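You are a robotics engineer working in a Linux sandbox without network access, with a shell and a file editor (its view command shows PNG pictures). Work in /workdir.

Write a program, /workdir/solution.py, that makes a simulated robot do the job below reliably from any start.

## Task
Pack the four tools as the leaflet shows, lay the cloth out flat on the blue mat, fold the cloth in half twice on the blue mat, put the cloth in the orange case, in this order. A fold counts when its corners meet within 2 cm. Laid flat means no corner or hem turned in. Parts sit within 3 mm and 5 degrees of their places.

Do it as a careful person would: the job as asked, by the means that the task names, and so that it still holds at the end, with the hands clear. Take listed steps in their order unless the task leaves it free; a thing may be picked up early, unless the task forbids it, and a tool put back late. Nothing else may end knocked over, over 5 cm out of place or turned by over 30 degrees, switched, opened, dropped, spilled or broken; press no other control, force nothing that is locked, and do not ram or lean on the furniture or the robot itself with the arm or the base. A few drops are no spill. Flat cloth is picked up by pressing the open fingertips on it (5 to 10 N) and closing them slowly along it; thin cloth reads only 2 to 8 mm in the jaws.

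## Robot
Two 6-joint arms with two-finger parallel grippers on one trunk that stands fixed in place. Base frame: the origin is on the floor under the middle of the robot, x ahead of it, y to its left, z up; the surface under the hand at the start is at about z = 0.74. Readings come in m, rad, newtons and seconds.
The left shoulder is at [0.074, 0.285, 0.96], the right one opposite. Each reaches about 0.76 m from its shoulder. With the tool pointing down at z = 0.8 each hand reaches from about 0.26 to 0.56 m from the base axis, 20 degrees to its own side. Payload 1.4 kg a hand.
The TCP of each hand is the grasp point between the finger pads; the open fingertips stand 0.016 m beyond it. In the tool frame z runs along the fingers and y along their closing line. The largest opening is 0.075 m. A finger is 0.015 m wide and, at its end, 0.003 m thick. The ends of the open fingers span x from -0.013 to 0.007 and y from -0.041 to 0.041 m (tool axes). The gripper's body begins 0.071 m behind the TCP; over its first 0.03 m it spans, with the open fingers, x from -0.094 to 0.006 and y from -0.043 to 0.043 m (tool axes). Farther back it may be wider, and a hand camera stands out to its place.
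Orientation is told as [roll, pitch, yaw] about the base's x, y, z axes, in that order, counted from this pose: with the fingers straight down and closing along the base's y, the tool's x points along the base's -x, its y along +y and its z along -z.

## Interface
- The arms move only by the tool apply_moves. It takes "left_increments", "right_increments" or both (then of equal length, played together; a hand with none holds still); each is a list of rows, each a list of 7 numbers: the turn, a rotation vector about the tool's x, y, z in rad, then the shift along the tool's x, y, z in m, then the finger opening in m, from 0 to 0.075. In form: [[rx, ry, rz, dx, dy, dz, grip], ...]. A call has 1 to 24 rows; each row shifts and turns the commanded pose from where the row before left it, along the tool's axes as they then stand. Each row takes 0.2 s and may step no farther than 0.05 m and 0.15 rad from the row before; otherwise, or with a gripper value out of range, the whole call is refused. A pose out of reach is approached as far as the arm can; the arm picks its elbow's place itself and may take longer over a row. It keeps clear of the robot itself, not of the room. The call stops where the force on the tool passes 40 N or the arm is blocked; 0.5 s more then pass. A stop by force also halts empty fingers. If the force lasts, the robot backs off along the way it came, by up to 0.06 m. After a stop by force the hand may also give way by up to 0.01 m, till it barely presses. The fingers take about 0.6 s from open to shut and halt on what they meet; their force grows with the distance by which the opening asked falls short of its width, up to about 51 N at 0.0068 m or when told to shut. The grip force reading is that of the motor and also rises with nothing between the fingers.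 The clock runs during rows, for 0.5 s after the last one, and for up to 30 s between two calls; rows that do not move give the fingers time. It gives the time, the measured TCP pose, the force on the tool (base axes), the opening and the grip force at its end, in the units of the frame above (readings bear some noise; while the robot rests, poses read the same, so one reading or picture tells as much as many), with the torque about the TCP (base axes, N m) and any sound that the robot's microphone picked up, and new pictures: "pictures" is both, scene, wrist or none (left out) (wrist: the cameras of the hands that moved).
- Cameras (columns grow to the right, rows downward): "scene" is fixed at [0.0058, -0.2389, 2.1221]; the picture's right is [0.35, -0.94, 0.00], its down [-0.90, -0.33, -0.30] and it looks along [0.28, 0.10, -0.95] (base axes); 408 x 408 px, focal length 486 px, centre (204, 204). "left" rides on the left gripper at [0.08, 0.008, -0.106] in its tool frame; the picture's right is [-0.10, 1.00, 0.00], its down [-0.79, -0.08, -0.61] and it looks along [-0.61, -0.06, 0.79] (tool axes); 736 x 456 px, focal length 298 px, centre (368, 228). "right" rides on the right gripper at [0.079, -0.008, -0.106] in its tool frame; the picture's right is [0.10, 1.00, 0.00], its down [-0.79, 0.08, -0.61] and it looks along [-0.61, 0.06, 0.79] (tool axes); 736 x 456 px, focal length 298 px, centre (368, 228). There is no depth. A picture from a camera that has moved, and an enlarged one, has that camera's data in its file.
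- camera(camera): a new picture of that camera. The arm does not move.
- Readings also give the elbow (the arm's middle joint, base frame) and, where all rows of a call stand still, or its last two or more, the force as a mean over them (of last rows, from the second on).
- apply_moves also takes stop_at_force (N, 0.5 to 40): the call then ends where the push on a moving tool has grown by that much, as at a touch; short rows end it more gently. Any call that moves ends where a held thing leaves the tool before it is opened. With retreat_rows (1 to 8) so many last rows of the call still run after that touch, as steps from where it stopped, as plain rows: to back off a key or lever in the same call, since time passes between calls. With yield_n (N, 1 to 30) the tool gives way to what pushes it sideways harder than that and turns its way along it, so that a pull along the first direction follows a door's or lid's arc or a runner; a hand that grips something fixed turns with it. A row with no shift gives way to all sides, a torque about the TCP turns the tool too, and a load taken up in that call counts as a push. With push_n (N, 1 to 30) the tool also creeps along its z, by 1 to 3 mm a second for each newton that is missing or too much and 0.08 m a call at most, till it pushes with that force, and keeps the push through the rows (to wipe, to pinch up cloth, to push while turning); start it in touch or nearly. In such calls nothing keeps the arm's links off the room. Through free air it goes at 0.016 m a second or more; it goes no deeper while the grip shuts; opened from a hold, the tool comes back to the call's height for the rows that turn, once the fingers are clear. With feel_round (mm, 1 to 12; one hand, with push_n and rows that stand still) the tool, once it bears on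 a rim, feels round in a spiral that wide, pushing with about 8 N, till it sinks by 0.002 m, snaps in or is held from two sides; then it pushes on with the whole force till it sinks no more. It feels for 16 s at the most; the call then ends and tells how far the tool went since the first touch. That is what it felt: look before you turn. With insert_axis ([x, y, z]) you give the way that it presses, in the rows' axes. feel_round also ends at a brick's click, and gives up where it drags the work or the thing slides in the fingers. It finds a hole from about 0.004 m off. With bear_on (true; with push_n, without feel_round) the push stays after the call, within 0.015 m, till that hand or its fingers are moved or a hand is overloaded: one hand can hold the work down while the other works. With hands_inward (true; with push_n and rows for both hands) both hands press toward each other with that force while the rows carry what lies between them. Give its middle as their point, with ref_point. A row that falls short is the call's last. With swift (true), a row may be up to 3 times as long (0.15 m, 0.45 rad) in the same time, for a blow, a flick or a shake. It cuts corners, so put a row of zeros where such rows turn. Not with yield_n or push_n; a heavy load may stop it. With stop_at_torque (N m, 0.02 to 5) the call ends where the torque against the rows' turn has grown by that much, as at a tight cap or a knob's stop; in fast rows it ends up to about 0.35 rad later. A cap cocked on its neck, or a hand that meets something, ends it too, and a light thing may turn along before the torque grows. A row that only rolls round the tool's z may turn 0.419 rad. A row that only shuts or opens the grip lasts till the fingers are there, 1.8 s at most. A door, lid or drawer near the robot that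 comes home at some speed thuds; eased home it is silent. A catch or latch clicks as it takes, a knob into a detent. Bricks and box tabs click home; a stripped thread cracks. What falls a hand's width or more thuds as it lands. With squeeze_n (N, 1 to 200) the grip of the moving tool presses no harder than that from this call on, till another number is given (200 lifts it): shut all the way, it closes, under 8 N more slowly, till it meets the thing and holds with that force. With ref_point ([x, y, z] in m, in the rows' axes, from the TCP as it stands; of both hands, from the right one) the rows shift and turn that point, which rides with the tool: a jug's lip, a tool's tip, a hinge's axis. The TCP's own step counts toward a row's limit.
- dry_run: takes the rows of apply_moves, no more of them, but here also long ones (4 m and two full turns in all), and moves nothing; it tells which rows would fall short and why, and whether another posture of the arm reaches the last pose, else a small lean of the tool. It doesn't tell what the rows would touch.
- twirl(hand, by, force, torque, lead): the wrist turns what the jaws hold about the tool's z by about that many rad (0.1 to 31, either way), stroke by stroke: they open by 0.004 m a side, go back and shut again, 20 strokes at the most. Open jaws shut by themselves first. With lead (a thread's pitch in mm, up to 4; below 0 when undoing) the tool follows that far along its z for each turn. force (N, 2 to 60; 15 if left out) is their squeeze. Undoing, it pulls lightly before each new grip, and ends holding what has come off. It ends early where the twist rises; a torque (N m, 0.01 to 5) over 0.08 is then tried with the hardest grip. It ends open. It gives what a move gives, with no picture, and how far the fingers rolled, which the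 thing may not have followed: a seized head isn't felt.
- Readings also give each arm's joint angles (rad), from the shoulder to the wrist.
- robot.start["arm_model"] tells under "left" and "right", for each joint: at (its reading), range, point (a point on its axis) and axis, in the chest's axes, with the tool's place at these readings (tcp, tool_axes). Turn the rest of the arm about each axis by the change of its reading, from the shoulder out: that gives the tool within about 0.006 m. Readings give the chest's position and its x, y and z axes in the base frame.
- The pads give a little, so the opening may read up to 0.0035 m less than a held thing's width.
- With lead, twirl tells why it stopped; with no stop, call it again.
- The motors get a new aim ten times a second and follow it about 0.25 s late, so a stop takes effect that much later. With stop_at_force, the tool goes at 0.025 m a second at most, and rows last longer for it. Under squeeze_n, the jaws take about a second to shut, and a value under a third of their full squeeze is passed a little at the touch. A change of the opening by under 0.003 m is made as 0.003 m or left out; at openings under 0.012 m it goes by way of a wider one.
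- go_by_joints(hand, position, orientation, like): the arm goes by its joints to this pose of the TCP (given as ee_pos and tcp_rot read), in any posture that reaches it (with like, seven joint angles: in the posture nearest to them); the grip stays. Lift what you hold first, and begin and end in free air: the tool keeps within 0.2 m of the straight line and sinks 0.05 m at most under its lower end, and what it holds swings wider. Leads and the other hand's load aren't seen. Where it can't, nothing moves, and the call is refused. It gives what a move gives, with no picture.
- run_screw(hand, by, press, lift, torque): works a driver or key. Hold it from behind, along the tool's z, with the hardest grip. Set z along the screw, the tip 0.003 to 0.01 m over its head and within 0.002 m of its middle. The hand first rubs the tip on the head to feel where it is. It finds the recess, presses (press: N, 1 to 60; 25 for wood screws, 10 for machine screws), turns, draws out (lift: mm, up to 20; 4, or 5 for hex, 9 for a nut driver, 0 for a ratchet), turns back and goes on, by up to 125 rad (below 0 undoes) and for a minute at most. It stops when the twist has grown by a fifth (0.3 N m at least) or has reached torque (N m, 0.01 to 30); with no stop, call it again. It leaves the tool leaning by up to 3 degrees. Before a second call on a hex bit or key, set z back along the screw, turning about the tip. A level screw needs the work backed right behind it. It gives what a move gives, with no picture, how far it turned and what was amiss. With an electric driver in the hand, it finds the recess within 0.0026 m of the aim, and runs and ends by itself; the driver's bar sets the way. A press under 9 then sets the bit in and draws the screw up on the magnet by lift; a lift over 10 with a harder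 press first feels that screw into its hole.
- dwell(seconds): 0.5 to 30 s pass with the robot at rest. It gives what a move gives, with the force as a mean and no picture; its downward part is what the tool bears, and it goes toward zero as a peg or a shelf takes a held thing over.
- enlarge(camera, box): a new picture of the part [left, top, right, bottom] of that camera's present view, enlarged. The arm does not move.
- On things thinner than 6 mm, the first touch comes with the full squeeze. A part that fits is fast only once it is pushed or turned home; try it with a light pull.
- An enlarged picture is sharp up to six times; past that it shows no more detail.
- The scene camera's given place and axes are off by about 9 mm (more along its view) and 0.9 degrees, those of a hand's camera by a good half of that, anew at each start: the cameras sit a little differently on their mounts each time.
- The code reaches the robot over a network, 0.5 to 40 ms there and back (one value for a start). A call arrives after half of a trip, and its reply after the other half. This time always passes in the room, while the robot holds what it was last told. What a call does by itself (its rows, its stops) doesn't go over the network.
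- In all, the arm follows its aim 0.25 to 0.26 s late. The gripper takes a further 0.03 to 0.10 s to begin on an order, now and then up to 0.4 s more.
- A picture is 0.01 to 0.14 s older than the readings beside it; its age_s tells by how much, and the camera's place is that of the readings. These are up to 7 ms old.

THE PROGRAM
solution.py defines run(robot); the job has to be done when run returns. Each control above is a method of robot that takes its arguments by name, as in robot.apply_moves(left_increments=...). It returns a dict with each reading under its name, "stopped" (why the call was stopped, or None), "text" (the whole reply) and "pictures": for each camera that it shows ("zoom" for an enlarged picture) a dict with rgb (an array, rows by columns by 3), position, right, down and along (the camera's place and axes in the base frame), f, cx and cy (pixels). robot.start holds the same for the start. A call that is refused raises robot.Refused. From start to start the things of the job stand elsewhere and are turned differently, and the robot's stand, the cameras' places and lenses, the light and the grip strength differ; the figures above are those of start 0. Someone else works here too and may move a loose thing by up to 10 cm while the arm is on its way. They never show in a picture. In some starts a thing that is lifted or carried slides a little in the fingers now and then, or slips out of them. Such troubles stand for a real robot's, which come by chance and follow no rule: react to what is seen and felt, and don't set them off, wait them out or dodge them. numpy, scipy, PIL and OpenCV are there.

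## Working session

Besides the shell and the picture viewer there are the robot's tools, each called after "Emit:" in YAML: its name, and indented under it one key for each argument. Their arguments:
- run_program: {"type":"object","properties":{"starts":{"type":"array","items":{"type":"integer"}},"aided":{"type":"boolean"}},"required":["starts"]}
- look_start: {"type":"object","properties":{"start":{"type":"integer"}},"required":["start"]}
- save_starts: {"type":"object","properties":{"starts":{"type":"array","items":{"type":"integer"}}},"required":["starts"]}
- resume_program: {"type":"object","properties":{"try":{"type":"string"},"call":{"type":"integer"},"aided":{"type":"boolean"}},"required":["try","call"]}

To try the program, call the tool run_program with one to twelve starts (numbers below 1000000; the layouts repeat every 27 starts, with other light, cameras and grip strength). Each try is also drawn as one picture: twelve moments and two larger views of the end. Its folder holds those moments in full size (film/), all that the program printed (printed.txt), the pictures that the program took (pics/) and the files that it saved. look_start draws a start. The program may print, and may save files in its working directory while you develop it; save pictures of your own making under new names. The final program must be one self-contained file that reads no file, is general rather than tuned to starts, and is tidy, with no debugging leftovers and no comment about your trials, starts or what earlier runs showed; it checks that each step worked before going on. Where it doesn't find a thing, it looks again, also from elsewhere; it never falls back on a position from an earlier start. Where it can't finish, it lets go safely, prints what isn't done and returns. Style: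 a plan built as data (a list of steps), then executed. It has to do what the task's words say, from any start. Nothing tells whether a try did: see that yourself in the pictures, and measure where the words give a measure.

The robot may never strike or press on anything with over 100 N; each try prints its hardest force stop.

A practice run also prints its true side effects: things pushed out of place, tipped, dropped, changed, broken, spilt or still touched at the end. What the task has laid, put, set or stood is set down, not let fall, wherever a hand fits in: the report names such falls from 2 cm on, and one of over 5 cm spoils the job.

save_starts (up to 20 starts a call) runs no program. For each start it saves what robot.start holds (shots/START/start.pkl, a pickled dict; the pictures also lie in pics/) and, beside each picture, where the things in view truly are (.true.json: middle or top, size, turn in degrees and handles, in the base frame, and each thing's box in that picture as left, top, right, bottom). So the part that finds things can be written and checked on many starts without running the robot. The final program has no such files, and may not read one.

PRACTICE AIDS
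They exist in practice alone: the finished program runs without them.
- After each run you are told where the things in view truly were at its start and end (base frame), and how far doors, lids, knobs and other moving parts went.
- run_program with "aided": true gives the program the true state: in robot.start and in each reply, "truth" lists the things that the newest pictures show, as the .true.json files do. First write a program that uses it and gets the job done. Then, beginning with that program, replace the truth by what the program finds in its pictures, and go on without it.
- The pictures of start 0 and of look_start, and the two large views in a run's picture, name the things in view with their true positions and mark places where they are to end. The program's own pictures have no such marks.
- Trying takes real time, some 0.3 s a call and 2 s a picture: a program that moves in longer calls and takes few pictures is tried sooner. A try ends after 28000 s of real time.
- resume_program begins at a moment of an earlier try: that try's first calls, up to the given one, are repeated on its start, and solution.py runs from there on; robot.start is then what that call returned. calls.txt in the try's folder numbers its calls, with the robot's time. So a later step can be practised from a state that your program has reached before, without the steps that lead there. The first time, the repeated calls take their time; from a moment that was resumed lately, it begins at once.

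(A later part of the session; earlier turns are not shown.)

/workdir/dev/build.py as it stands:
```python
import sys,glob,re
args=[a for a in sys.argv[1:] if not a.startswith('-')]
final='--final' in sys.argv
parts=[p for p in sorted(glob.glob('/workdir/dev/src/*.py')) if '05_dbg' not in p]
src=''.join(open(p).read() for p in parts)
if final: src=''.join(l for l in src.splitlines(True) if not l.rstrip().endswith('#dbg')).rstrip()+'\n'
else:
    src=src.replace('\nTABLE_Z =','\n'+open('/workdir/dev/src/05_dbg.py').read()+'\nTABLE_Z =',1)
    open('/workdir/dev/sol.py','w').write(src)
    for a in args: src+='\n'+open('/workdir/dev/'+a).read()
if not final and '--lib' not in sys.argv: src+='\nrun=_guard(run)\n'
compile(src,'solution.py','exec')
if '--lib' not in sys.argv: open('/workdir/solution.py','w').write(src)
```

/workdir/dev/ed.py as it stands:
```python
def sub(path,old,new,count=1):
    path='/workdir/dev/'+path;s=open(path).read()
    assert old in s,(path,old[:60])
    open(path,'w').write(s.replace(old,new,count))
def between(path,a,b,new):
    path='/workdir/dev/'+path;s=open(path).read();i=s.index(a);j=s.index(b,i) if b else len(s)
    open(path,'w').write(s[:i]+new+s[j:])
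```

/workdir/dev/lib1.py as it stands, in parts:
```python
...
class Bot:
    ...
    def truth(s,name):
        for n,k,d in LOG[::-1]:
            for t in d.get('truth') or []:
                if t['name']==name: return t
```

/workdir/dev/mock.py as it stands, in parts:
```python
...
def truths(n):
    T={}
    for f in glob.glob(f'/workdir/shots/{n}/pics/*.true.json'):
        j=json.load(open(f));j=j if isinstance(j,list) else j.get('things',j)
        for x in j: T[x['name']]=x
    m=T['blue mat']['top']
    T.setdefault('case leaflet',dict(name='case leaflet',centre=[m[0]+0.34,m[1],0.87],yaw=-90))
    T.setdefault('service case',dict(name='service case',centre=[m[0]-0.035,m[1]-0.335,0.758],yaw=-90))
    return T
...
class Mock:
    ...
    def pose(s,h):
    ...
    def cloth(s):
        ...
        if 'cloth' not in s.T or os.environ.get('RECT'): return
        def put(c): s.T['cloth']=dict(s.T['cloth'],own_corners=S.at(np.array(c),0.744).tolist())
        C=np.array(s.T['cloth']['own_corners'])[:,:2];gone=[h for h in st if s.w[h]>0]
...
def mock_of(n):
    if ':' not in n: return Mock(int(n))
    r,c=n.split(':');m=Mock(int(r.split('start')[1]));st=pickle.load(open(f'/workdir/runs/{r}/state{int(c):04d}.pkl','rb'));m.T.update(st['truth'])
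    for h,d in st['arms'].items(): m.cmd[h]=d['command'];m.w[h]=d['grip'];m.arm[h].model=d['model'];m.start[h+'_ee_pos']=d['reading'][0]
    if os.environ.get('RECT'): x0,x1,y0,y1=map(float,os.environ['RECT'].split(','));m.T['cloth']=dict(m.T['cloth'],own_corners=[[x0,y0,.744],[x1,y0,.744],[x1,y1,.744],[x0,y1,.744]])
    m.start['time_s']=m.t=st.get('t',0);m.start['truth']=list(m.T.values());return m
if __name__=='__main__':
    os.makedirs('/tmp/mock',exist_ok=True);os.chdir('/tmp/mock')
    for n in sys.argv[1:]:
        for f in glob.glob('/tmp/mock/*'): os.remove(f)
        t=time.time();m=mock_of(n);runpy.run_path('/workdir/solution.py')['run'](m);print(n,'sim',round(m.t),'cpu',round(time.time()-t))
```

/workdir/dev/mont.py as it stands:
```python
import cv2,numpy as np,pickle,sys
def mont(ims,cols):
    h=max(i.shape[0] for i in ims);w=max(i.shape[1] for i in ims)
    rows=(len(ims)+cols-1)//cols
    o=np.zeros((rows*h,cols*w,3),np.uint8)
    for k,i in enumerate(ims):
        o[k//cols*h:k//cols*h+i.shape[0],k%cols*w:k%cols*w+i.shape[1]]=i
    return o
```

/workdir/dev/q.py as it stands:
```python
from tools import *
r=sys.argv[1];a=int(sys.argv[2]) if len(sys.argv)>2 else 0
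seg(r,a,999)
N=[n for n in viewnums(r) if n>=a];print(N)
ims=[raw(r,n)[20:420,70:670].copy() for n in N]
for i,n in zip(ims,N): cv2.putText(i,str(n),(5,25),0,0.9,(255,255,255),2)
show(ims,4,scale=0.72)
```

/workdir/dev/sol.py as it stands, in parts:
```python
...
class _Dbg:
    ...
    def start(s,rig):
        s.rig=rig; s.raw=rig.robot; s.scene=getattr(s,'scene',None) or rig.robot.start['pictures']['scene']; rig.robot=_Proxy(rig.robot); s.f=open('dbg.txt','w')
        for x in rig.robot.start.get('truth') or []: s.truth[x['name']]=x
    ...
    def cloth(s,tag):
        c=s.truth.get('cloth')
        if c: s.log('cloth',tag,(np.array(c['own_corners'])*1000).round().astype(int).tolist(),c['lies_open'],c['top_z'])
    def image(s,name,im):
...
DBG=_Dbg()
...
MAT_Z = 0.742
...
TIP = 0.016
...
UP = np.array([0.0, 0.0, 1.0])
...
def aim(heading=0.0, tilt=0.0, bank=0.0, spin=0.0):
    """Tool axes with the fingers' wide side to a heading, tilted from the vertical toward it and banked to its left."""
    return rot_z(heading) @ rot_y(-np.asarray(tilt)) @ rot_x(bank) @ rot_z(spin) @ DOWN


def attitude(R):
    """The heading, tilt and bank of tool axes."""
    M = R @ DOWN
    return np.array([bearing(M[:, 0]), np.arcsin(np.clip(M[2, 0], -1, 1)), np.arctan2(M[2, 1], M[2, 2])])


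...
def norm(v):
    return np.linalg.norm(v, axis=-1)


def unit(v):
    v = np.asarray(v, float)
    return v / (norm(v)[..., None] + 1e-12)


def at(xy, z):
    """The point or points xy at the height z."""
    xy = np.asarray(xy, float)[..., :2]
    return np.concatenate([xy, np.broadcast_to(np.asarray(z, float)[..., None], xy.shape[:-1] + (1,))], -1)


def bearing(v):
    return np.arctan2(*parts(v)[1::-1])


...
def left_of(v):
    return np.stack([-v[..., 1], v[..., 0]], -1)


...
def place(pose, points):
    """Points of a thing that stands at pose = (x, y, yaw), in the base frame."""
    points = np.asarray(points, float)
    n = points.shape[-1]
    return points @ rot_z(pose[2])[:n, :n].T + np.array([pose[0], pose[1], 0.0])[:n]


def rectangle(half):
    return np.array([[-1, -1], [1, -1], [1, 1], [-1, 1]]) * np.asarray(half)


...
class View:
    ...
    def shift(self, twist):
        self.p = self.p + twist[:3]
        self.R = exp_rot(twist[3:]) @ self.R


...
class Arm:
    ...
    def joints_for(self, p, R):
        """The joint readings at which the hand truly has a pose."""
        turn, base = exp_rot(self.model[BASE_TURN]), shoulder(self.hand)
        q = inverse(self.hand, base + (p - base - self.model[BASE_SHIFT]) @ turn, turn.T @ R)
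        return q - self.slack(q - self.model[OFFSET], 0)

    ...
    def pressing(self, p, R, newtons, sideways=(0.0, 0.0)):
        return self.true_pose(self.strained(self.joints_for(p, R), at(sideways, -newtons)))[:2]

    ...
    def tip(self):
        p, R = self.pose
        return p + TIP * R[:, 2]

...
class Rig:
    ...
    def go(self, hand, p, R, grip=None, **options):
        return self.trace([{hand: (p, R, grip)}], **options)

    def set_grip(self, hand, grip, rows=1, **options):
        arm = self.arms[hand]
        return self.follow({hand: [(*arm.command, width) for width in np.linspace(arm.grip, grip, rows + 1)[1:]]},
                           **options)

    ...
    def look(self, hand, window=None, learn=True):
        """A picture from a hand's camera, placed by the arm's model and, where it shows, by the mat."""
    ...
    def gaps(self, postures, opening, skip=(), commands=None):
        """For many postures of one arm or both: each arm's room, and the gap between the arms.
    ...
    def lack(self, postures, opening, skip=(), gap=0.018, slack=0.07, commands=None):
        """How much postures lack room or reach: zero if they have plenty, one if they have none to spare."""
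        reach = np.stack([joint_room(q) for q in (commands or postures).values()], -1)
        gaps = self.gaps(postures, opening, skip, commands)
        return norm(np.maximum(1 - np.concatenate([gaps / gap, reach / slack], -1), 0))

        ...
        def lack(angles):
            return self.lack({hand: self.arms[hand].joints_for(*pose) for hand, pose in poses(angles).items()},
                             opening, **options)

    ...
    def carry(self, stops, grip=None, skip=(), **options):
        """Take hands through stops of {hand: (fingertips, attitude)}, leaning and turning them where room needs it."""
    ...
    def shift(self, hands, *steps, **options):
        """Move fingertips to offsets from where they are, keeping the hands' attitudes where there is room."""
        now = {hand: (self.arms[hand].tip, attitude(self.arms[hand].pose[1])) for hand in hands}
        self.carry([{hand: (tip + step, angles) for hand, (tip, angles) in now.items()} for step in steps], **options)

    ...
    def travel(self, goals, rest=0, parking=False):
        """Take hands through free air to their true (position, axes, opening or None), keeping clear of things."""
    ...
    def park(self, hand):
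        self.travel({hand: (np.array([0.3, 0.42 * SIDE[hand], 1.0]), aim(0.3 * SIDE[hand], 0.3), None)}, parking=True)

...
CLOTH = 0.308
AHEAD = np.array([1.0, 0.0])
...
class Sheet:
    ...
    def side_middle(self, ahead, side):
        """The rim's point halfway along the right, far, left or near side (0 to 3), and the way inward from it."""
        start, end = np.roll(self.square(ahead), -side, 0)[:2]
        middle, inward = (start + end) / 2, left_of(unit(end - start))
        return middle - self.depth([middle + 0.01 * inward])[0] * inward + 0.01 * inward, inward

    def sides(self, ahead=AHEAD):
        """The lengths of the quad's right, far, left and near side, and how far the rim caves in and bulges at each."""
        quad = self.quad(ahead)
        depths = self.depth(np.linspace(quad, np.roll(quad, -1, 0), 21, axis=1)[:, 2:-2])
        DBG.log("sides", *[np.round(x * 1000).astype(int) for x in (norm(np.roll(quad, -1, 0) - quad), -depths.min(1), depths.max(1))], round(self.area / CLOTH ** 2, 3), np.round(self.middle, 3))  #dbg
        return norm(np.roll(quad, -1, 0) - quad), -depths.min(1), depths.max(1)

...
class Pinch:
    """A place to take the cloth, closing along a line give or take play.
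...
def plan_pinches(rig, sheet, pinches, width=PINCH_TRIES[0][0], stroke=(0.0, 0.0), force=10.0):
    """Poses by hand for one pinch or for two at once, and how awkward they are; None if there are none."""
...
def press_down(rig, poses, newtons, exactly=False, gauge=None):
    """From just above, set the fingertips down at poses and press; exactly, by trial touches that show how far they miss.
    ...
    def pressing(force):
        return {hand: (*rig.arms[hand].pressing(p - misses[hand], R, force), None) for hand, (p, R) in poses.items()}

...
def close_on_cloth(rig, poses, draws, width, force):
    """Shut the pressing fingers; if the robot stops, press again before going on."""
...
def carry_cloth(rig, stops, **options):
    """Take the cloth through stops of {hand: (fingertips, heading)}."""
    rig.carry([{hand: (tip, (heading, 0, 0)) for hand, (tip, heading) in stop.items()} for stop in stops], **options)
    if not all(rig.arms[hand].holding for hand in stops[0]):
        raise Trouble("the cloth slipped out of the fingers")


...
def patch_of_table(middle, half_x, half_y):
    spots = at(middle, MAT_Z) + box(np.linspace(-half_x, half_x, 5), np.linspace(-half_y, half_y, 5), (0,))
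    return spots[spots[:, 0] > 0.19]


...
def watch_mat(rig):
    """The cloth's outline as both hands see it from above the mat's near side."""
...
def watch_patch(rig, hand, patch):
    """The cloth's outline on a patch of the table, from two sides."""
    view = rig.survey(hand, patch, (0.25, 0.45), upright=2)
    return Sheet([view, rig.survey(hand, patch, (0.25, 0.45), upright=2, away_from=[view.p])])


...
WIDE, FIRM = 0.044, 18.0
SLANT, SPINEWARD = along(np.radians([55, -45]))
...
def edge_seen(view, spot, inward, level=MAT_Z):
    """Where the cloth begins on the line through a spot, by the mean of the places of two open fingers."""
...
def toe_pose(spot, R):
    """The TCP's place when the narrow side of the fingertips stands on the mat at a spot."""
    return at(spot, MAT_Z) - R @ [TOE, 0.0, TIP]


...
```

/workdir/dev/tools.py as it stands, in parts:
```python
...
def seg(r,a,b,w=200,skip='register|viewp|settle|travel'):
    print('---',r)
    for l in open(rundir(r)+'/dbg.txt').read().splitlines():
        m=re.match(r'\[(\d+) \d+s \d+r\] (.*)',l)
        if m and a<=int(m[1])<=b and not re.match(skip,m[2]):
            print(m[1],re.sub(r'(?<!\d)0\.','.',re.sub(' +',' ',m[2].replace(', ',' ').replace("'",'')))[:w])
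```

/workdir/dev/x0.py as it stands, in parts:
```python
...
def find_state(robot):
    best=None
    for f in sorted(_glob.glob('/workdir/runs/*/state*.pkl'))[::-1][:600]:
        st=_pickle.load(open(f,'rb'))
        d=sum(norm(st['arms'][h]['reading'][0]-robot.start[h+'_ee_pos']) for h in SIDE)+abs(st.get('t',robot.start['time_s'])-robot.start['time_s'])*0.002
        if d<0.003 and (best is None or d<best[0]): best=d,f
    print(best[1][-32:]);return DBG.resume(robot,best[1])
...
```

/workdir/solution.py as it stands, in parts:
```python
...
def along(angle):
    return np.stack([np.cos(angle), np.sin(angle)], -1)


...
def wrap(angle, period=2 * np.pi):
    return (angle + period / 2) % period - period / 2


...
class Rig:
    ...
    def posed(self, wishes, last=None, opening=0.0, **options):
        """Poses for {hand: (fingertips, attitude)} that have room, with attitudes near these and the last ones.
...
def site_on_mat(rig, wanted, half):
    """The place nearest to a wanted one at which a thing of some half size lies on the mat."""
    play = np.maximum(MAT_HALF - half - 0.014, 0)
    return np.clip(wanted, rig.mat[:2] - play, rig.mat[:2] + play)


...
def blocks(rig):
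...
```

View /workdir/dev/m1.png

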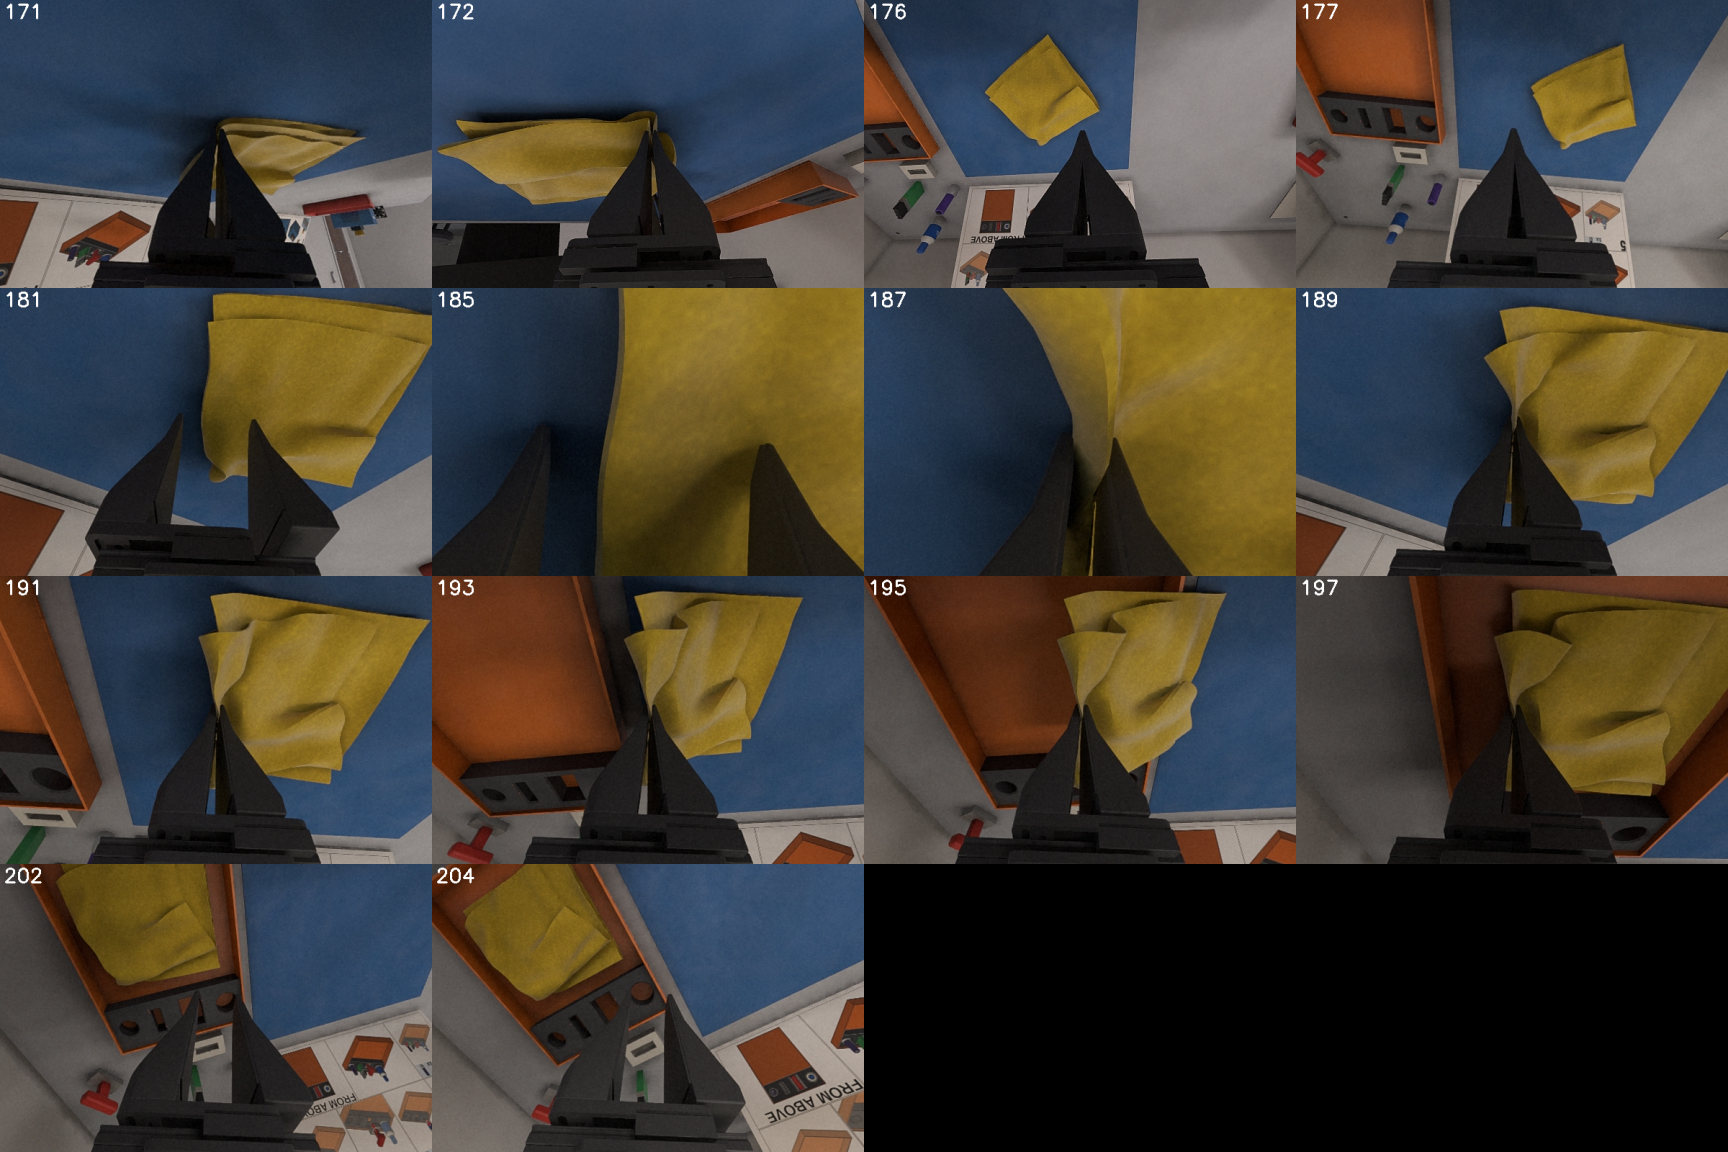

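```bash
cd /workdir/dev; python -c "
from tools import *
seg('040_start25',128,170)" | cut -c1-200
```

```text
--- 040_start25
128 plan [[89.0 .0] [-94.0 .0]] .0 -.0
132 touch {right: [-1.0 .0] left: [-.3 -5.2]}
133 touch {right: [-.5 .4] left: [-.5 -.8]}
134 pressed 18.0 {right: [-2.0 1.0 .0] left: [-2.0 -1.0 -1.0]}
135 shut {right: (.0021 [-1.0 .0 -.0]) left: (.0061 [-1.0 -.0 -1.0])}
136 PINCH .044 {right: (.0021 [89.0 .0] [.386 -.158]) left: (.0019 [-94.0 .0] [.399 .123])}
136 cloth pinched [[261 148 743] [249 -162 754] [516 -177 743] [533 132 743]] .87 .778
139 cloth hung [[213 -41 791] [468 -205 788] [480 -192 783] [224 -16 790]] .1 .943
140 cloth laid [[204 17 743] [464 -151 757] [467 -159 743] [212 19 743]] .49 .767
142 cloth released [[204 17 743] [465 -151 757] [467 -159 743] [211 19 743]] .51 .757
145 sides [146 306 153 312] [-2 3 2 -4] [5 3 2 8] .511 [ .378 -.01 ]
146 checkpoint 146
146 plan [[55.0 33.0] [-125.0 19.0]] .0 .15
149 pressed 5.0 {right: [-2.0 -3.0 3.0]}
150 pushed [-2. -3. .] .0177
151 cloth bared [[210 15 743] [462 -147 756] [467 -159 743] [211 19 743]] .5 .758
153 touch {right: [-2.3 .3]}
154 pressed 18.0 {right: [-7.0 -2.0 -1.0]}
156 shut {right: (.0084 [-3.0 .0 -1.0])}
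159 beneath .22 .0021
159 cloth edge [[210 2 743] [434 -153 756] [434 -162 743] [212 3 743]] .45 .777
161 touch {left: [-.3 -.7]}
162 pressed 18.0 {left: [-1.0 1.0 -1.0]}
164 shut {left: (.0078 [-3.0 3.0 -1.0])}
166 cloth pinched [[218 7 744] [436 -145 756] [436 -157 743] [214 5 743]] .43 .786
169 cloth hung [[260 60 785] [264 27 784] [248 24 779] [238 41 776]] .09 .945
170 cloth laid [[274 32 748] [275 20 743] [263 18 743] [257 25 748]] .24 .777
```

```bash
cd /workdir/dev; cat > e22.py <<'E'
def corners(t):
    c=np.array(DBG.truth['cloth']['own_corners']);print(t,((c-c[2])*1000).round().astype(int).tolist(),DBG.truth['cloth']['lies_open'])
Z=(248,125,488,274)
def drag(rig,inward,middle,bank=0):
    arm, way, drag = rig.arms["right"], -left_of(AHEAD), 0.12
    tail, last_tail = arm.tip[:2] + drag * inward, middle + (CLOTH / 4 - 0.01 - drag) * way
    reach = norm(last_tail - tail)
    curve = interpolate.CubicHermiteSpline([0, 1], [tail, last_tail], [-0.7 * reach * inward, 1.3 * reach * way])
    heading, stops = attitude(arm.pose[1])[0] - bearing(-inward), []
    for share in np.linspace(0, 1, 16)[1:]:
        forward_way = unit(curve(share, 1))
        spot = curve(share) + drag * forward_way
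        height = np.interp((spot - middle) @ way, [-0.19, -0.13, -0.03, 0.03, 0.06], [0.04, 0.07, 0.075, 0.045, 0.012])
        stops.append({"right": (at(spot, MAT_Z + height), heading + bearing(forward_way))})
    for part in (stops[:5], stops[5:10], stops[10:]):
        carry_cloth(rig, part, step=0.018); rig.look("right", learn=False); corners("drag")
def run(robot):
    rig,ex=find_state(robot)
    sheet=watch_mat(rig);corners('start')
    m=np.array(DBG.truth['service case']['centre'][:2])-[0.037,0]
    rig.park("left");arm=rig.arms['right']
    spine, inward = sheet.side_middle(SPINEWARD, 1)
    W=0.036
    poses=plan_pinches(rig,sheet,[Pinch("right", spine + 0.01 * inward, left_of(inward), 2*inward, play=0.1, leeway=0.0,tilt=0.2)],W,force=FIRM)[0]
    p,R=poses['right']
    rig.travel({'right':(p+0.035*UP,R,W)},rest=1)
    spine=edge_seen(rig.look("right", learn=False),spine,inward,MAT_Z+0.003)
    poses={'right':(toe_pose(spine+0.004*inward,R),R)}
    press_down(rig,poses,FIRM,True);rig.look('right',window=Z)
    close_on_cloth(rig, poses, {"right": np.zeros(3)}, W, FIRM);rig.look('right',window=Z);corners('shut')
    rig.shift(poses,0.025*UP,step=0.02,rest=1);rig.look('right',learn=False);corners('lifted');print(arm.opening)
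    drag(rig,inward,m)
    rig.shift(["right"], np.zeros(3), grip=0.03, rows=2, rest=1)
    rig.shift(["right"], 0.08*UP, step=0.018)
    watch_patch(rig,'right',patch_of_table(m,0.1,0.1)).sides();corners('stowed')
E
python build.py x0.py e22.py; python mock.py 039_start25:182
```

```text
r/runs/039_start25/state0182.pkl
EXC Trouble('the cloth is nowhere to be seen') [72, 1776, 1402, 1422]
039_start25:182 sim 315 cpu 1
```

Emit:
resume_program:
  try: "039_start25"
  call: 182
  aided: true

```text
start 25: the program ran to its end; ended at 325 s after 17 calls; force stops 0; side effects: none; picture: runs/041_start25/film.png
truly, at the start (base frame, m): screen spray middle [0.729, -0.4, 0.793], turned 149.0 degrees; module puller middle [0.536, -0.54, 0.772], turned 120.0 degrees; dusting brush middle [0.585, -0.384, 0.785], turned -17.0 degrees; pocket torch middle [0.596, -0.29, 0.782], turned 98.0 degrees; cloth middle [0.357, 0.32, 0.757], its own corners [[0.227, 0.315, 0.745], [0.3, 0.292, 0.74], [0.446, 0.263, 0.743], [0.423, 0.455, 0.741]], 33% lying open; blue mat top [0.36, -0.04, 0.742], turned -90.0 degrees; orange case top [0.288, -0.375, 0.744], turned -90.0 degrees; service case middle [0.325, -0.375, 0.758], turned -90.0 degrees; brush holder middle [0.52, -0.345, 0.749], turned -90.0 degrees; case leaflet middle [0.689, -0.037, 0.873], turned -91.0 degrees
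truly, at the end (base frame, m): screen spray middle [0.729, -0.4, 0.793], turned 149.0 degrees; module puller middle [0.536, -0.54, 0.772], turned 120.0 degrees; dusting brush middle [0.585, -0.384, 0.785], turned -17.0 degrees; pocket torch middle [0.596, -0.29, 0.782], turned 98.0 degrees; cloth middle [0.353, -0.006, 0.744], its own corners [[0.251, 0.006, 0.746], [0.273, 0.01, 0.742], [0.253, 0.005, 0.743], [0.25, 0.009, 0.746]], 26% lying open; blue mat top [0.36, -0.04, 0.742], turned -90.0 degrees; orange case top [0.288, -0.375, 0.744], turned -90.0 degrees; service case middle [0.325, -0.375, 0.758], turned -90.0 degrees; brush holder middle [0.52, -0.345, 0.749], turned -90.0 degrees; scrap tray middle [0.38, 0.545, 0.755], turned -90.0 degrees; case leaflet middle [0.689, -0.037, 0.873], turned -91.0 degrees
r/runs/039_start25/state0182.pkl
start [[-6, 4, 2], [20, 6, 0], [0, 0, 0], [-3, 3, 2]] 0.26
shut [[-2, 0, 3], [20, 5, -1], [0, 0, 0], [-3, 3, 2]] 0.25
lifted [[-2, 1, 3], [20, 5, -1], [0, 0, 0], [-3, 4, 3]] 0.26
0.0
EXC Trouble('the cloth slipped out of the fingers') [72, 1789, 1773, 1264]
```

```bash
cd /workdir/dev; python q.py 041_start25 170 2>&1 | cut -c1-220 | tail -60
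```

```text
--- 041_start25
186 plan [[-232.0 11.0]] .0 .0
189 touch {right: [2.3 -3.2]}
190 touch {right: [.1 -1.3]}
191 pressed 18.0 {right: [-2.0 -2.0 1.0]}
193 shut {right: (.0 [-3.0 -5.0 .0])}
195 !! STOP stopped in row 5 (right hand): the held thing left the tool; the commanded pose is now the measured one
199 Traceback (most recent call last):
[184, 185, 188, 192, 194, 198]
```

View /workdir/dev/m1.png

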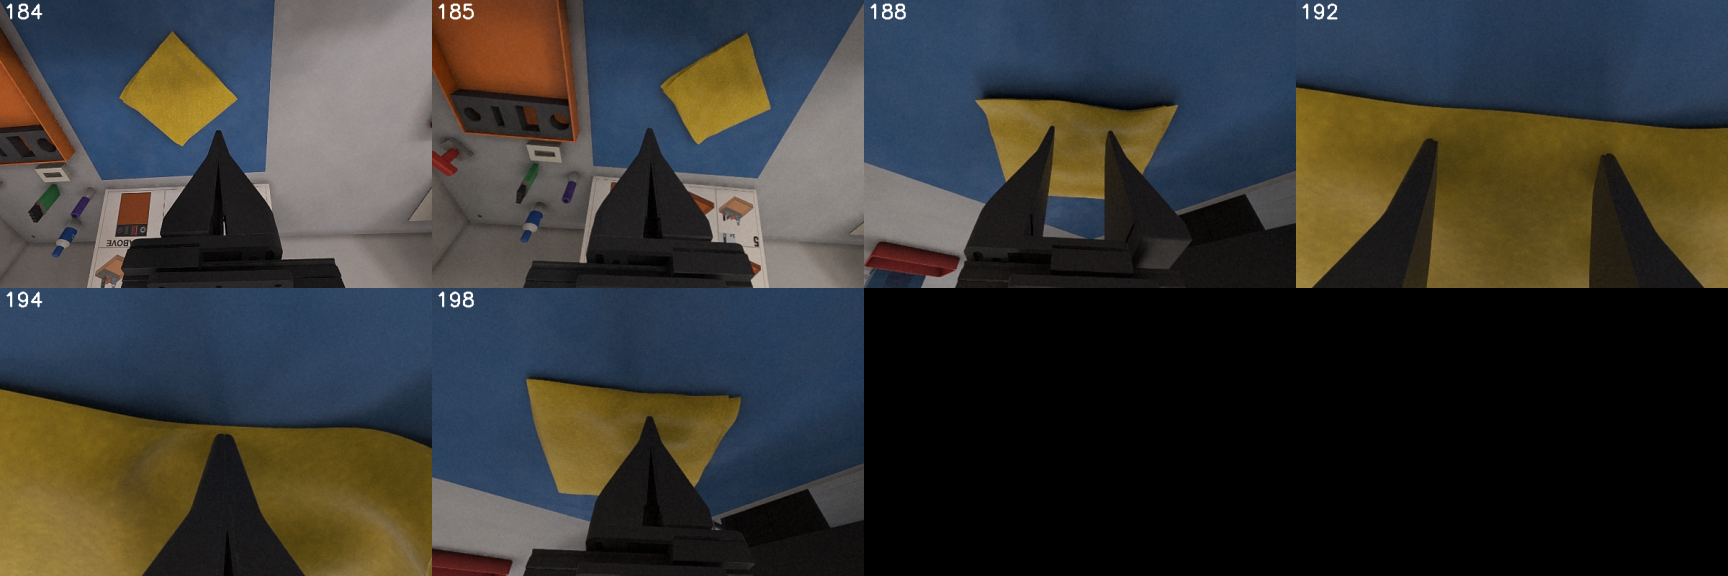

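```bash
cd /workdir/dev; python - <<'E'
from ed import *
between('e22.py','    W=0.036','    drag(rig,inward,m)','''    W=0.034;B=np.radians(52)
    heading=bearing(-left_of(inward));R=aim(heading,0,B);low=R@[0,-np.sign(R[2,1])*(W/2+0.0035),TIP]
    P=lambda d,z=0:at(spine+d*inward,MAT_Z+z)-low
    print(rig.lack({'right':arm.joints_for(np.array([P(-0.015,0.03),P(0.012)]),R)},W),rig.gaps({'right':arm.joints_for(np.array([P(-0.015,0.03),P(0.012)]),R)},W))
    rig.travel({'right':(P(-0.015,0.035),R,W)},rest=1)
    press_down(rig,{'right':(P(-0.012),R)},2.5);rig.look('right',window=Z)
    rig.go('right',*arm.pressing(P(0.012),R,2.5,2.0*inward),step=0.007,rest=1);rig.look('right',window=Z);print(np.round((arm.pose[0]-P(0.012))*1000),inward);corners('slid')
    rig.set_grip('right',0.0,rest=2);rig.look('right',window=Z);corners('shut');print(arm.opening)
    rig.carry([{'right':(arm.tip+at(0.008*inward,0.025),(heading,0,0.3))}],step=0.02,rest=1);rig.look('right',learn=False);corners('lifted');print(arm.opening)
''')
sub('mock.py',"m.start['time_s']=m.t=st.get('t',0)","if m.T['cloth']['lies_open']<0.35 and not os.environ.get('RECT'): m.T['cloth']=dict(m.T['cloth'],own_corners=S.at(S.place([*m.T['cloth']['centre'][:2],-0.785],S.rectangle([0.076,0.076])),0.744).tolist())\n    m.start['time_s']=m.t=st.get('t',0)")
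E
python build.py x0.py e22.py; python mock.py 039_start25:182 038_start11:164
```

```text
r/runs/039_start25/state0182.pkl
start [[-215, 0, 0], [-107, -108, 0], [0, 0, 0], [-108, 107, 0]] 0.26
[3.61444549 0.        ] [[0.01260959 0.45664677]
 [0.01912086 0.44189462]]
MOCK: out of reach right [ 0.358 -0.088  0.956]
MOCK: out of reach right [ 0.374 -0.08   0.932]
MOCK: out of reach right [ 0.389 -0.073  0.902]
MOCK: out of reach right [ 0.4   -0.068  0.869]
MOCK: out of reach right [ 0.408 -0.065  0.833]
MOCK: out of reach right [ 0.411 -0.063  0.797]
MOCK: out of reach right [ 0.411 -0.063  0.797]
EXC Trouble("a pose is out of the right arm's reach") [72, 1785, 1218, 743]
039_start25:182 sim 310 cpu 1
r/runs/038_start11/state0164.pkl
start [[-215, 0, 0], [-107, -108, 0], [0, 0, 0], [-108, 107, 0]] 0.26
[4.98014941 0.95190362] [[0.03280675 0.41194597]
 [0.02537742 0.40645254]]
MOCK: out of reach right [0.334 0.    0.956]
MOCK: out of reach right [0.349 0.001 0.935]
MOCK: out of reach right [ 0.362 -0.     0.912]
MOCK: out of reach right [ 0.374 -0.004  0.888]
MOCK: out of reach right [ 0.384 -0.008  0.862]
MOCK: out of reach right [ 0.392 -0.015  0.836]
MOCK: out of reach right [ 0.395 -0.018  0.824]
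MOCK: out of reach right [ 0.395 -0.018  0.824]
EXC Trouble("a pose is out of the right arm's reach") [72, 1785, 1218, 743]
038_start11:164 sim 287 cpu 1
```

```bash
cd /workdir/dev; cat > t5.py <<'E'
from tools import *
import mock,runpy
os.chdir('/tmp/mock')
G=runpy.run_path('/workdir/solution.py')
def newrig(n):
    m=mock.Mock(n);rig=G['Rig'](m);rig.mat=np.r_[m.T['blue mat']['top'][:2],0];G['DBG'].truth.update(m.T);G['blocks'](rig)
    for k in('screen spray','module puller','dusting brush','pocket torch'): rig.blocks.pop(k,None)
    return rig
if __name__=='__main__':
  for n in (11,3,25,19,18,0):
    rig=newrig(n);arm=rig.arms['right'];print(n,rig.mat)
    for y in (0.0,0.08):
      for a in(-45,-60,-75,-90):
        way=along(np.radians(a));site=site_on_mat(rig,[max(rig.mat[0]-0.06,0.35),y+rig.mat[1]/3],0.107);spine=site+0.077*way;o=[]
        for B in (40,50,58):
            h=bearing(left_of(way));hs=np.linspace(-0.3,0.3,5);ts=np.linspace(-0.3,0.4,5);H,T=np.meshgrid(hs,ts);R=aim(h+H.ravel(),T.ravel(),np.radians(B))
            low=R@[0,-0.02,TIP];q=arm.joints_for(np.array([at(spine+0.015*way,MAT_Z+0.03)-low,at(spine-0.012*way,MAT_Z)-low]),R)
            L=rig.lack({'right':q},0.034,skip=['left'],gap=0.014,slack=0.05).max(0);o.append((round(L[12],1),round(L.min(),1)))
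        tot=[]
        for u,z in((-0.13,0.92),(-0.02,0.80),(0.062,0.75)):
            c=site+u*way;hd=bearing(left_of(way))
            P,l=rig.posed({'right':(at(c-0.063*left_of(way),z),(hd,0,0)),'left':(at(c+0.063*left_of(way),z),(hd-np.pi,0,0))},{'right':(None,aim(hd,0.4)),'left':(None,aim(hd-np.pi,0.3))})
            tot.append((round(float(l),1),*[np.round(np.degrees(wrap(attitude(P[k][1])-[hd-np.pi*(k=='left'),0,0]))).astype(int).tolist() for k in P]))
        print('  ',y,a,o,str(tot).replace(' ',''))
E
python t5.py
```

```text
11 [0.41 0.11 0.  ]
   0.0 -45 [(0.0, 0.0), (5.8, 0.1), (10.9, 1.6)] [(0.1,[12,22,7],[8,32,3]),(0.0,[2,24,4],[1,31,5]),(0.0,[3,29,-1],[-2,26,8])]
   0.0 -60 [(0.0, 0.0), (1.4, 0.4), (3.1, 1.5)] [(0.0,[4,33,33],[19,20,14]),(0.0,[10,31,15],[11,26,8]),(0.1,[8,31,-3],[2,23,6])]
   0.0 -75 [(0.7, 0.0), (1.5, 0.6), (2.8, 1.1)] [(0.0,[-29,-11,43],[29,11,27]),(0.1,[-9,9,26],[12,27,44]),(0.0,[13,26,18],[16,33,20])]
   0.0 -90 [(0.3, 0.0), (0.5, 0.1), (1.0, 0.9)] [(0.0,[13,30,23],[-73,-9,12]),(0.1,[-29,10,23],[37,29,18]),(0.3,[-31,-1,17],[16,18,45])]
   0.08 -45 [(4.2, 0.0), (7.5, 0.0), (11.7, 0.0)] [(0.0,[8,38,21],[15,18,9]),(0.0,[4,31,11],[11,24,3]),(0.0,[6,33,3],[8,20,0])]
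   0.08 -60 [(0.0, 0.0), (0.0, 0.0), (0.0, 0.0)] [(0.0,[16,56,23],[23,4,-2]),(0.0,[11,34,25],[24,26,0]),(0.0,[3,29,12],[17,28,0])]
   0.08 -75 [(0.0, 0.0), (0.0, 0.0), (0.3, 0.0)] [(0.1,[26,52,19],[-75,-10,2]),(0.1,[-37,2,35],[27,23,32]),(0.2,[36,38,-4],[36,3,-15])]
   0.08 -90 [(0.0, 0.0), (0.0, 0.0), (0.0, 0.0)] [(0.6,[-20,11,53],[-52,-17,19]),(1.5,[23,34,11],[41,11,-19]),(1.1,[15,51,22],[30,5,4])]
3 [0.36 0.11 0.  ]
   0.0 -45 [(0.8, 0.0), (5.9, 0.8), (10.9, 1.4)] [(0.1,[12,22,7],[8,32,3]),(0.0,[2,24,4],[1,31,5]),(0.0,[0,31,-3],[2,23,2])]
   0.0 -60 [(0.5, 0.1), (1.2, 0.9), (1.3, 1.3)] [(0.0,[4,33,33],[19,20,14]),(0.0,[10,31,15],[11,26,8]),(0.1,[8,31,-3],[2,23,6])]
   0.0 -75 [(1.2, 0.3), (2.0, 1.4), (3.2, 1.8)] [(0.0,[-29,-11,43],[29,11,27]),(0.1,[-9,9,26],[12,27,44]),(0.0,[13,26,18],[16,33,20])]
   0.0 -90 [(1.6, 0.6), (2.1, 1.2), (2.7, 1.5)] [(0.0,[13,30,23],[-73,-9,12]),(0.1,[-29,10,23],[37,29,18]),(0.3,[-31,-1,17],[16,18,45])]
   0.08 -45 [(4.2, 0.0), (7.5, 0.0), (11.7, 0.0)] [(0.0,[8,38,21],[15,18,9]),(0.0,[4,31,11],[11,24,3]),(0.0,[6,33,3],[8,20,0])]
   0.08 -60 [(0.0, 0.0), (0.0, 0.0), (0.0, 0.0)] [(0.0,[16,56,23],[23,4,-2]),(0.0,[11,34,25],[24,26,0]),(0.0,[3,29,12],[17,28,0])]
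   0.08 -75 [(0.0, 0.0), (0.0, 0.0), (0.8, 0.0)] [(0.1,[26,52,19],[-75,-10,2]),(0.1,[-37,2,35],[27,23,32]),(0.1,[35,38,0],[37,6,-16])]
   0.08 -90 [(0.0, 0.0), (0.0, 0.0), (0.9, 0.0)] [(0.6,[-20,11,53],[-52,-17,19]),(1.5,[23,34,11],[41,11,-19]),(1.1,[15,51,22],[30,5,4])]
25 [ 0.36 -0.04  0.  ]
   0.0 -45 [(0.0, 0.0), (3.3, 0.0), (10.9, 0.0)] [(0.0,[11,24,9],[9,31,4]),(0.0,[7,25,0],[2,29,-4]),(0.0,[0,31,-3],[2,23,2])]
   0.0 -60 [(0.0, 0.0), (0.0, 0.0), (0.0, 0.0)] [(0.1,[10,24,18],[11,28,19]),(0.0,[-1,22,24],[8,29,-4]),(0.0,[4,25,-4],[4,29,3])]
   0.0 -75 [(0.0, 0.0), (0.0, 0.0), (0.0, 0.0)] [(0.1,[-20,4,26],[20,17,45]),(0.0,[2,15,14],[13,38,32]),(0.0,[22,24,7],[6,31,32])]
   0.0 -90 [(0.0, 0.0), (0.0, 0.0), (0.1, 0.0)] [(0.6,[-12,28,18],[28,9,62]),(0.0,[-27,4,31],[22,18,37]),(0.1,[-28,0,13],[10,23,47])]
   0.08 -45 [(0.0, 0.0), (5.9, 0.0), (10.9, 0.0)] [(0.0,[8,20,16],[12,34,1]),(0.0,[3,24,0],[3,28,-13]),(0.0,[0,31,-3],[2,23,2])]
   0.08 -60 [(0.0, 0.0), (0.0, 0.0), (0.0, 0.0)] [(0.0,[4,33,33],[19,20,14]),(0.1,[19,28,3],[11,26,11]),(0.1,[0,27,6],[7,27,1])]
   0.08 -75 [(0.0, 0.0), (0.0, 0.0), (0.0, 0.0)] [(0.1,[-22,3,32],[27,14,46]),(0.0,[-6,13,35],[16,28,35]),(0.0,[13,25,16],[13,32,23])]
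   0.08 -90 [(0.0, 0.0), (0.0, 0.0), (0.0, 0.0)] [(0.1,[12,31,28],[-77,-5,0]),(0.1,[-25,0,37],[34,19,37]),(0.1,[-15,-6,29],[20,31,34])]
19 [ 0.36 -0.09  0.  ]
   0.0 -45 [(0.0, 0.0), (3.1, 0.0), (11.0, 0.0)] [(0.1,[11,24,9],[9,31,4]),(0.0,[7,25,0],[2,29,-4]),(0.0,[0,31,-3],[2,23,2])]
   0.0 -60 [(0.0, 0.0), (0.0, 0.0), (0.0, 0.0)] [(0.0,[2,16,26],[15,35,14]),(0.1,[4,24,17],[5,28,7]),(0.0,[9,30,-3],[8,23,1])]
   0.0 -75 [(0.0, 0.0), (0.0, 0.0), (0.0, 0.0)] [(0.0,[-19,-14,22],[21,35,36]),(0.1,[8,18,10],[15,43,25]),(0.0,[-2,16,16],[13,38,18])]
   0.0 -90 [(0.0, 0.0), (0.0, 0.0), (0.0, 0.0)] [(0.0,[-34,14,23],[35,26,35]),(0.0,[-9,11,14],[19,42,42]),(0.1,[-18,-7,25],[14,25,35])]
   0.08 -45 [(0.0, 0.0), (3.5, 0.0), (10.9, 0.0)] [(0.0,[11,24,9],[9,31,4]),(0.0,[3,24,0],[3,28,-13]),(0.0,[0,31,-3],[2,23,2])]
   0.08 -60 [(0.0, 0.0), (0.0, 0.0), (0.0, 0.0)] [(0.0,[7,23,23],[14,30,17]),(0.0,[12,23,6],[10,34,10]),(0.0,[9,24,-2],[3,30,3])]
   0.08 -75 [(0.0, 0.0), (0.0, 0.0), (0.0, 0.0)] [(0.1,[-23,6,26],[20,20,43]),(0.0,[2,15,14],[13,38,32]),(0.0,[22,24,7],[6,31,32])]
   0.08 -90 [(0.0, 0.0), (0.0, 0.0), (0.0, 0.0)] [(0.8,[-14,31,12],[34,29,43]),(0.1,[-22,13,14],[19,33,45]),(0.1,[-21,-5,25],[14,19,40])]
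18 [0.46 0.06 0.  ]
   0.0 -45 [(8.4, 0.0), (14.2, 0.0), (19.8, 1.2)] [(0.0,[4,30,-3],[5,25,3]),(0.1,[2,22,-3],[6,29,-6]),(0.0,[0,31,-3],[2,23,2])]
   0.0 -60 [(0.0, 0.0), (0.0, 0.0), (2.2, 1.0)] [(0.0,[-2,29,2],[23,26,-1]),(0.0,[1,33,4],[13,21,0]),(0.0,[8,34,-1],[4,20,3])]
   0.0 -75 [(0.0, 0.0), (0.9, 0.0), (2.7, 0.8)] [(0.0,[-19,33,22],[29,21,34]),(0.0,[3,23,4],[30,32,-1]),(0.0,[2,33,4],[17,26,9])]
   0.0 -90 [(0.0, 0.0), (0.0, 0.0), (0.8, 0.0)] [(0.0,[16,27,38],[-70,-16,15]),(0.1,[-22,11,31],[26,13,49]),(0.1,[-16,24,22],[25,24,23])]
   0.08 -45 [(11.1, 0.0), (15.9, 0.0), (20.9, 0.0)] [(0.0,[8,40,1],[10,12,-4]),(0.0,[-5,33,6],[7,23,9]),(0.1,[1,33,-2],[2,20,2])]
   0.08 -60 [(0.0, 0.0), (2.8, 0.0), (3.4, 0.0)] [(0.1,[9,53,2],[16,-3,-15]),(0.1,[6,40,7],[15,15,11]),(0.0,[0,30,4],[16,26,-3])]
   0.08 -75 [(0.0, 0.0), (0.0, 0.0), (0.0, 0.0)] [(0.1,[23,59,10],[33,-10,-15]),(0.1,[3,41,26],[29,12,-8]),(0.1,[-19,27,21],[22,21,18])]
   0.08 -90 [(0.0, 0.0), (0.0, 0.0), (0.0, 0.0)] [(1.1,[12,42,34],[-64,-17,-2]),(0.2,[-25,4,41],[39,19,38]),(0.1,[-21,4,29],[26,24,40])]
0 [0.41 0.01 0.  ]
   0.0 -45 [(0.0, 0.0), (3.9, 0.0), (10.9, 0.0)] [(0.0,[11,24,9],[9,31,4]),(0.0,[3,24,0],[3,28,-13]),(0.0,[0,31,-3],[2,23,2])]
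   0.0 -60 [(0.0, 0.0), (0.0, 0.0), (0.0, 0.0)] [(0.0,[35,30,-5],[20,25,-2]),(0.0,[10,26,9],[12,30,3]),(0.0,[9,23,-3],[5,30,0])]
   0.0 -75 [(0.0, 0.0), (0.0, 0.0), (1.0, 0.0)] [(0.0,[-25,2,23],[22,21,44]),(0.0,[6,18,18],[15,40,30]),(0.0,[12,23,13],[9,33,25])]
   0.0 -90 [(0.0, 0.0), (0.0, 0.0), (0.0, 0.0)] [(0.6,[-15,22,57],[40,5,39]),(0.0,[-23,12,14],[21,35,44]),(0.1,[-20,-7,26],[13,15,43])]
   0.08 -45 [(3.1, 0.0), (6.6, 0.0), (11.2, 0.0)] [(0.0,[10,38,15],[13,18,-10]),(0.0,[8,31,-4],[6,22,2]),(0.0,[3,30,-2],[2,22,-5])]
   0.08 -60 [(0.0, 0.0), (0.0, 0.0), (0.0, 0.0)] [(0.0,[43,35,-11],[35,2,-10]),(0.0,[5,28,19],[21,28,0]),(0.0,[9,27,0],[13,27,3])]
   0.08 -75 [(0.0, 0.0), (0.0, 0.0), (0.0, 0.0)] [(0.1,[33,55,6],[34,-11,-18]),(0.1,[4,17,26],[22,37,37]),(0.0,[47,33,-15],[19,14,-6])]
   0.08 -90 [(0.0, 0.0), (0.0, 0.0), (0.0, 0.0)] [(0.0,[32,53,20],[-54,-24,19]),(1.1,[-32,14,25],[42,4,-22]),(0.0,[-27,-8,23],[29,34,25])]
```

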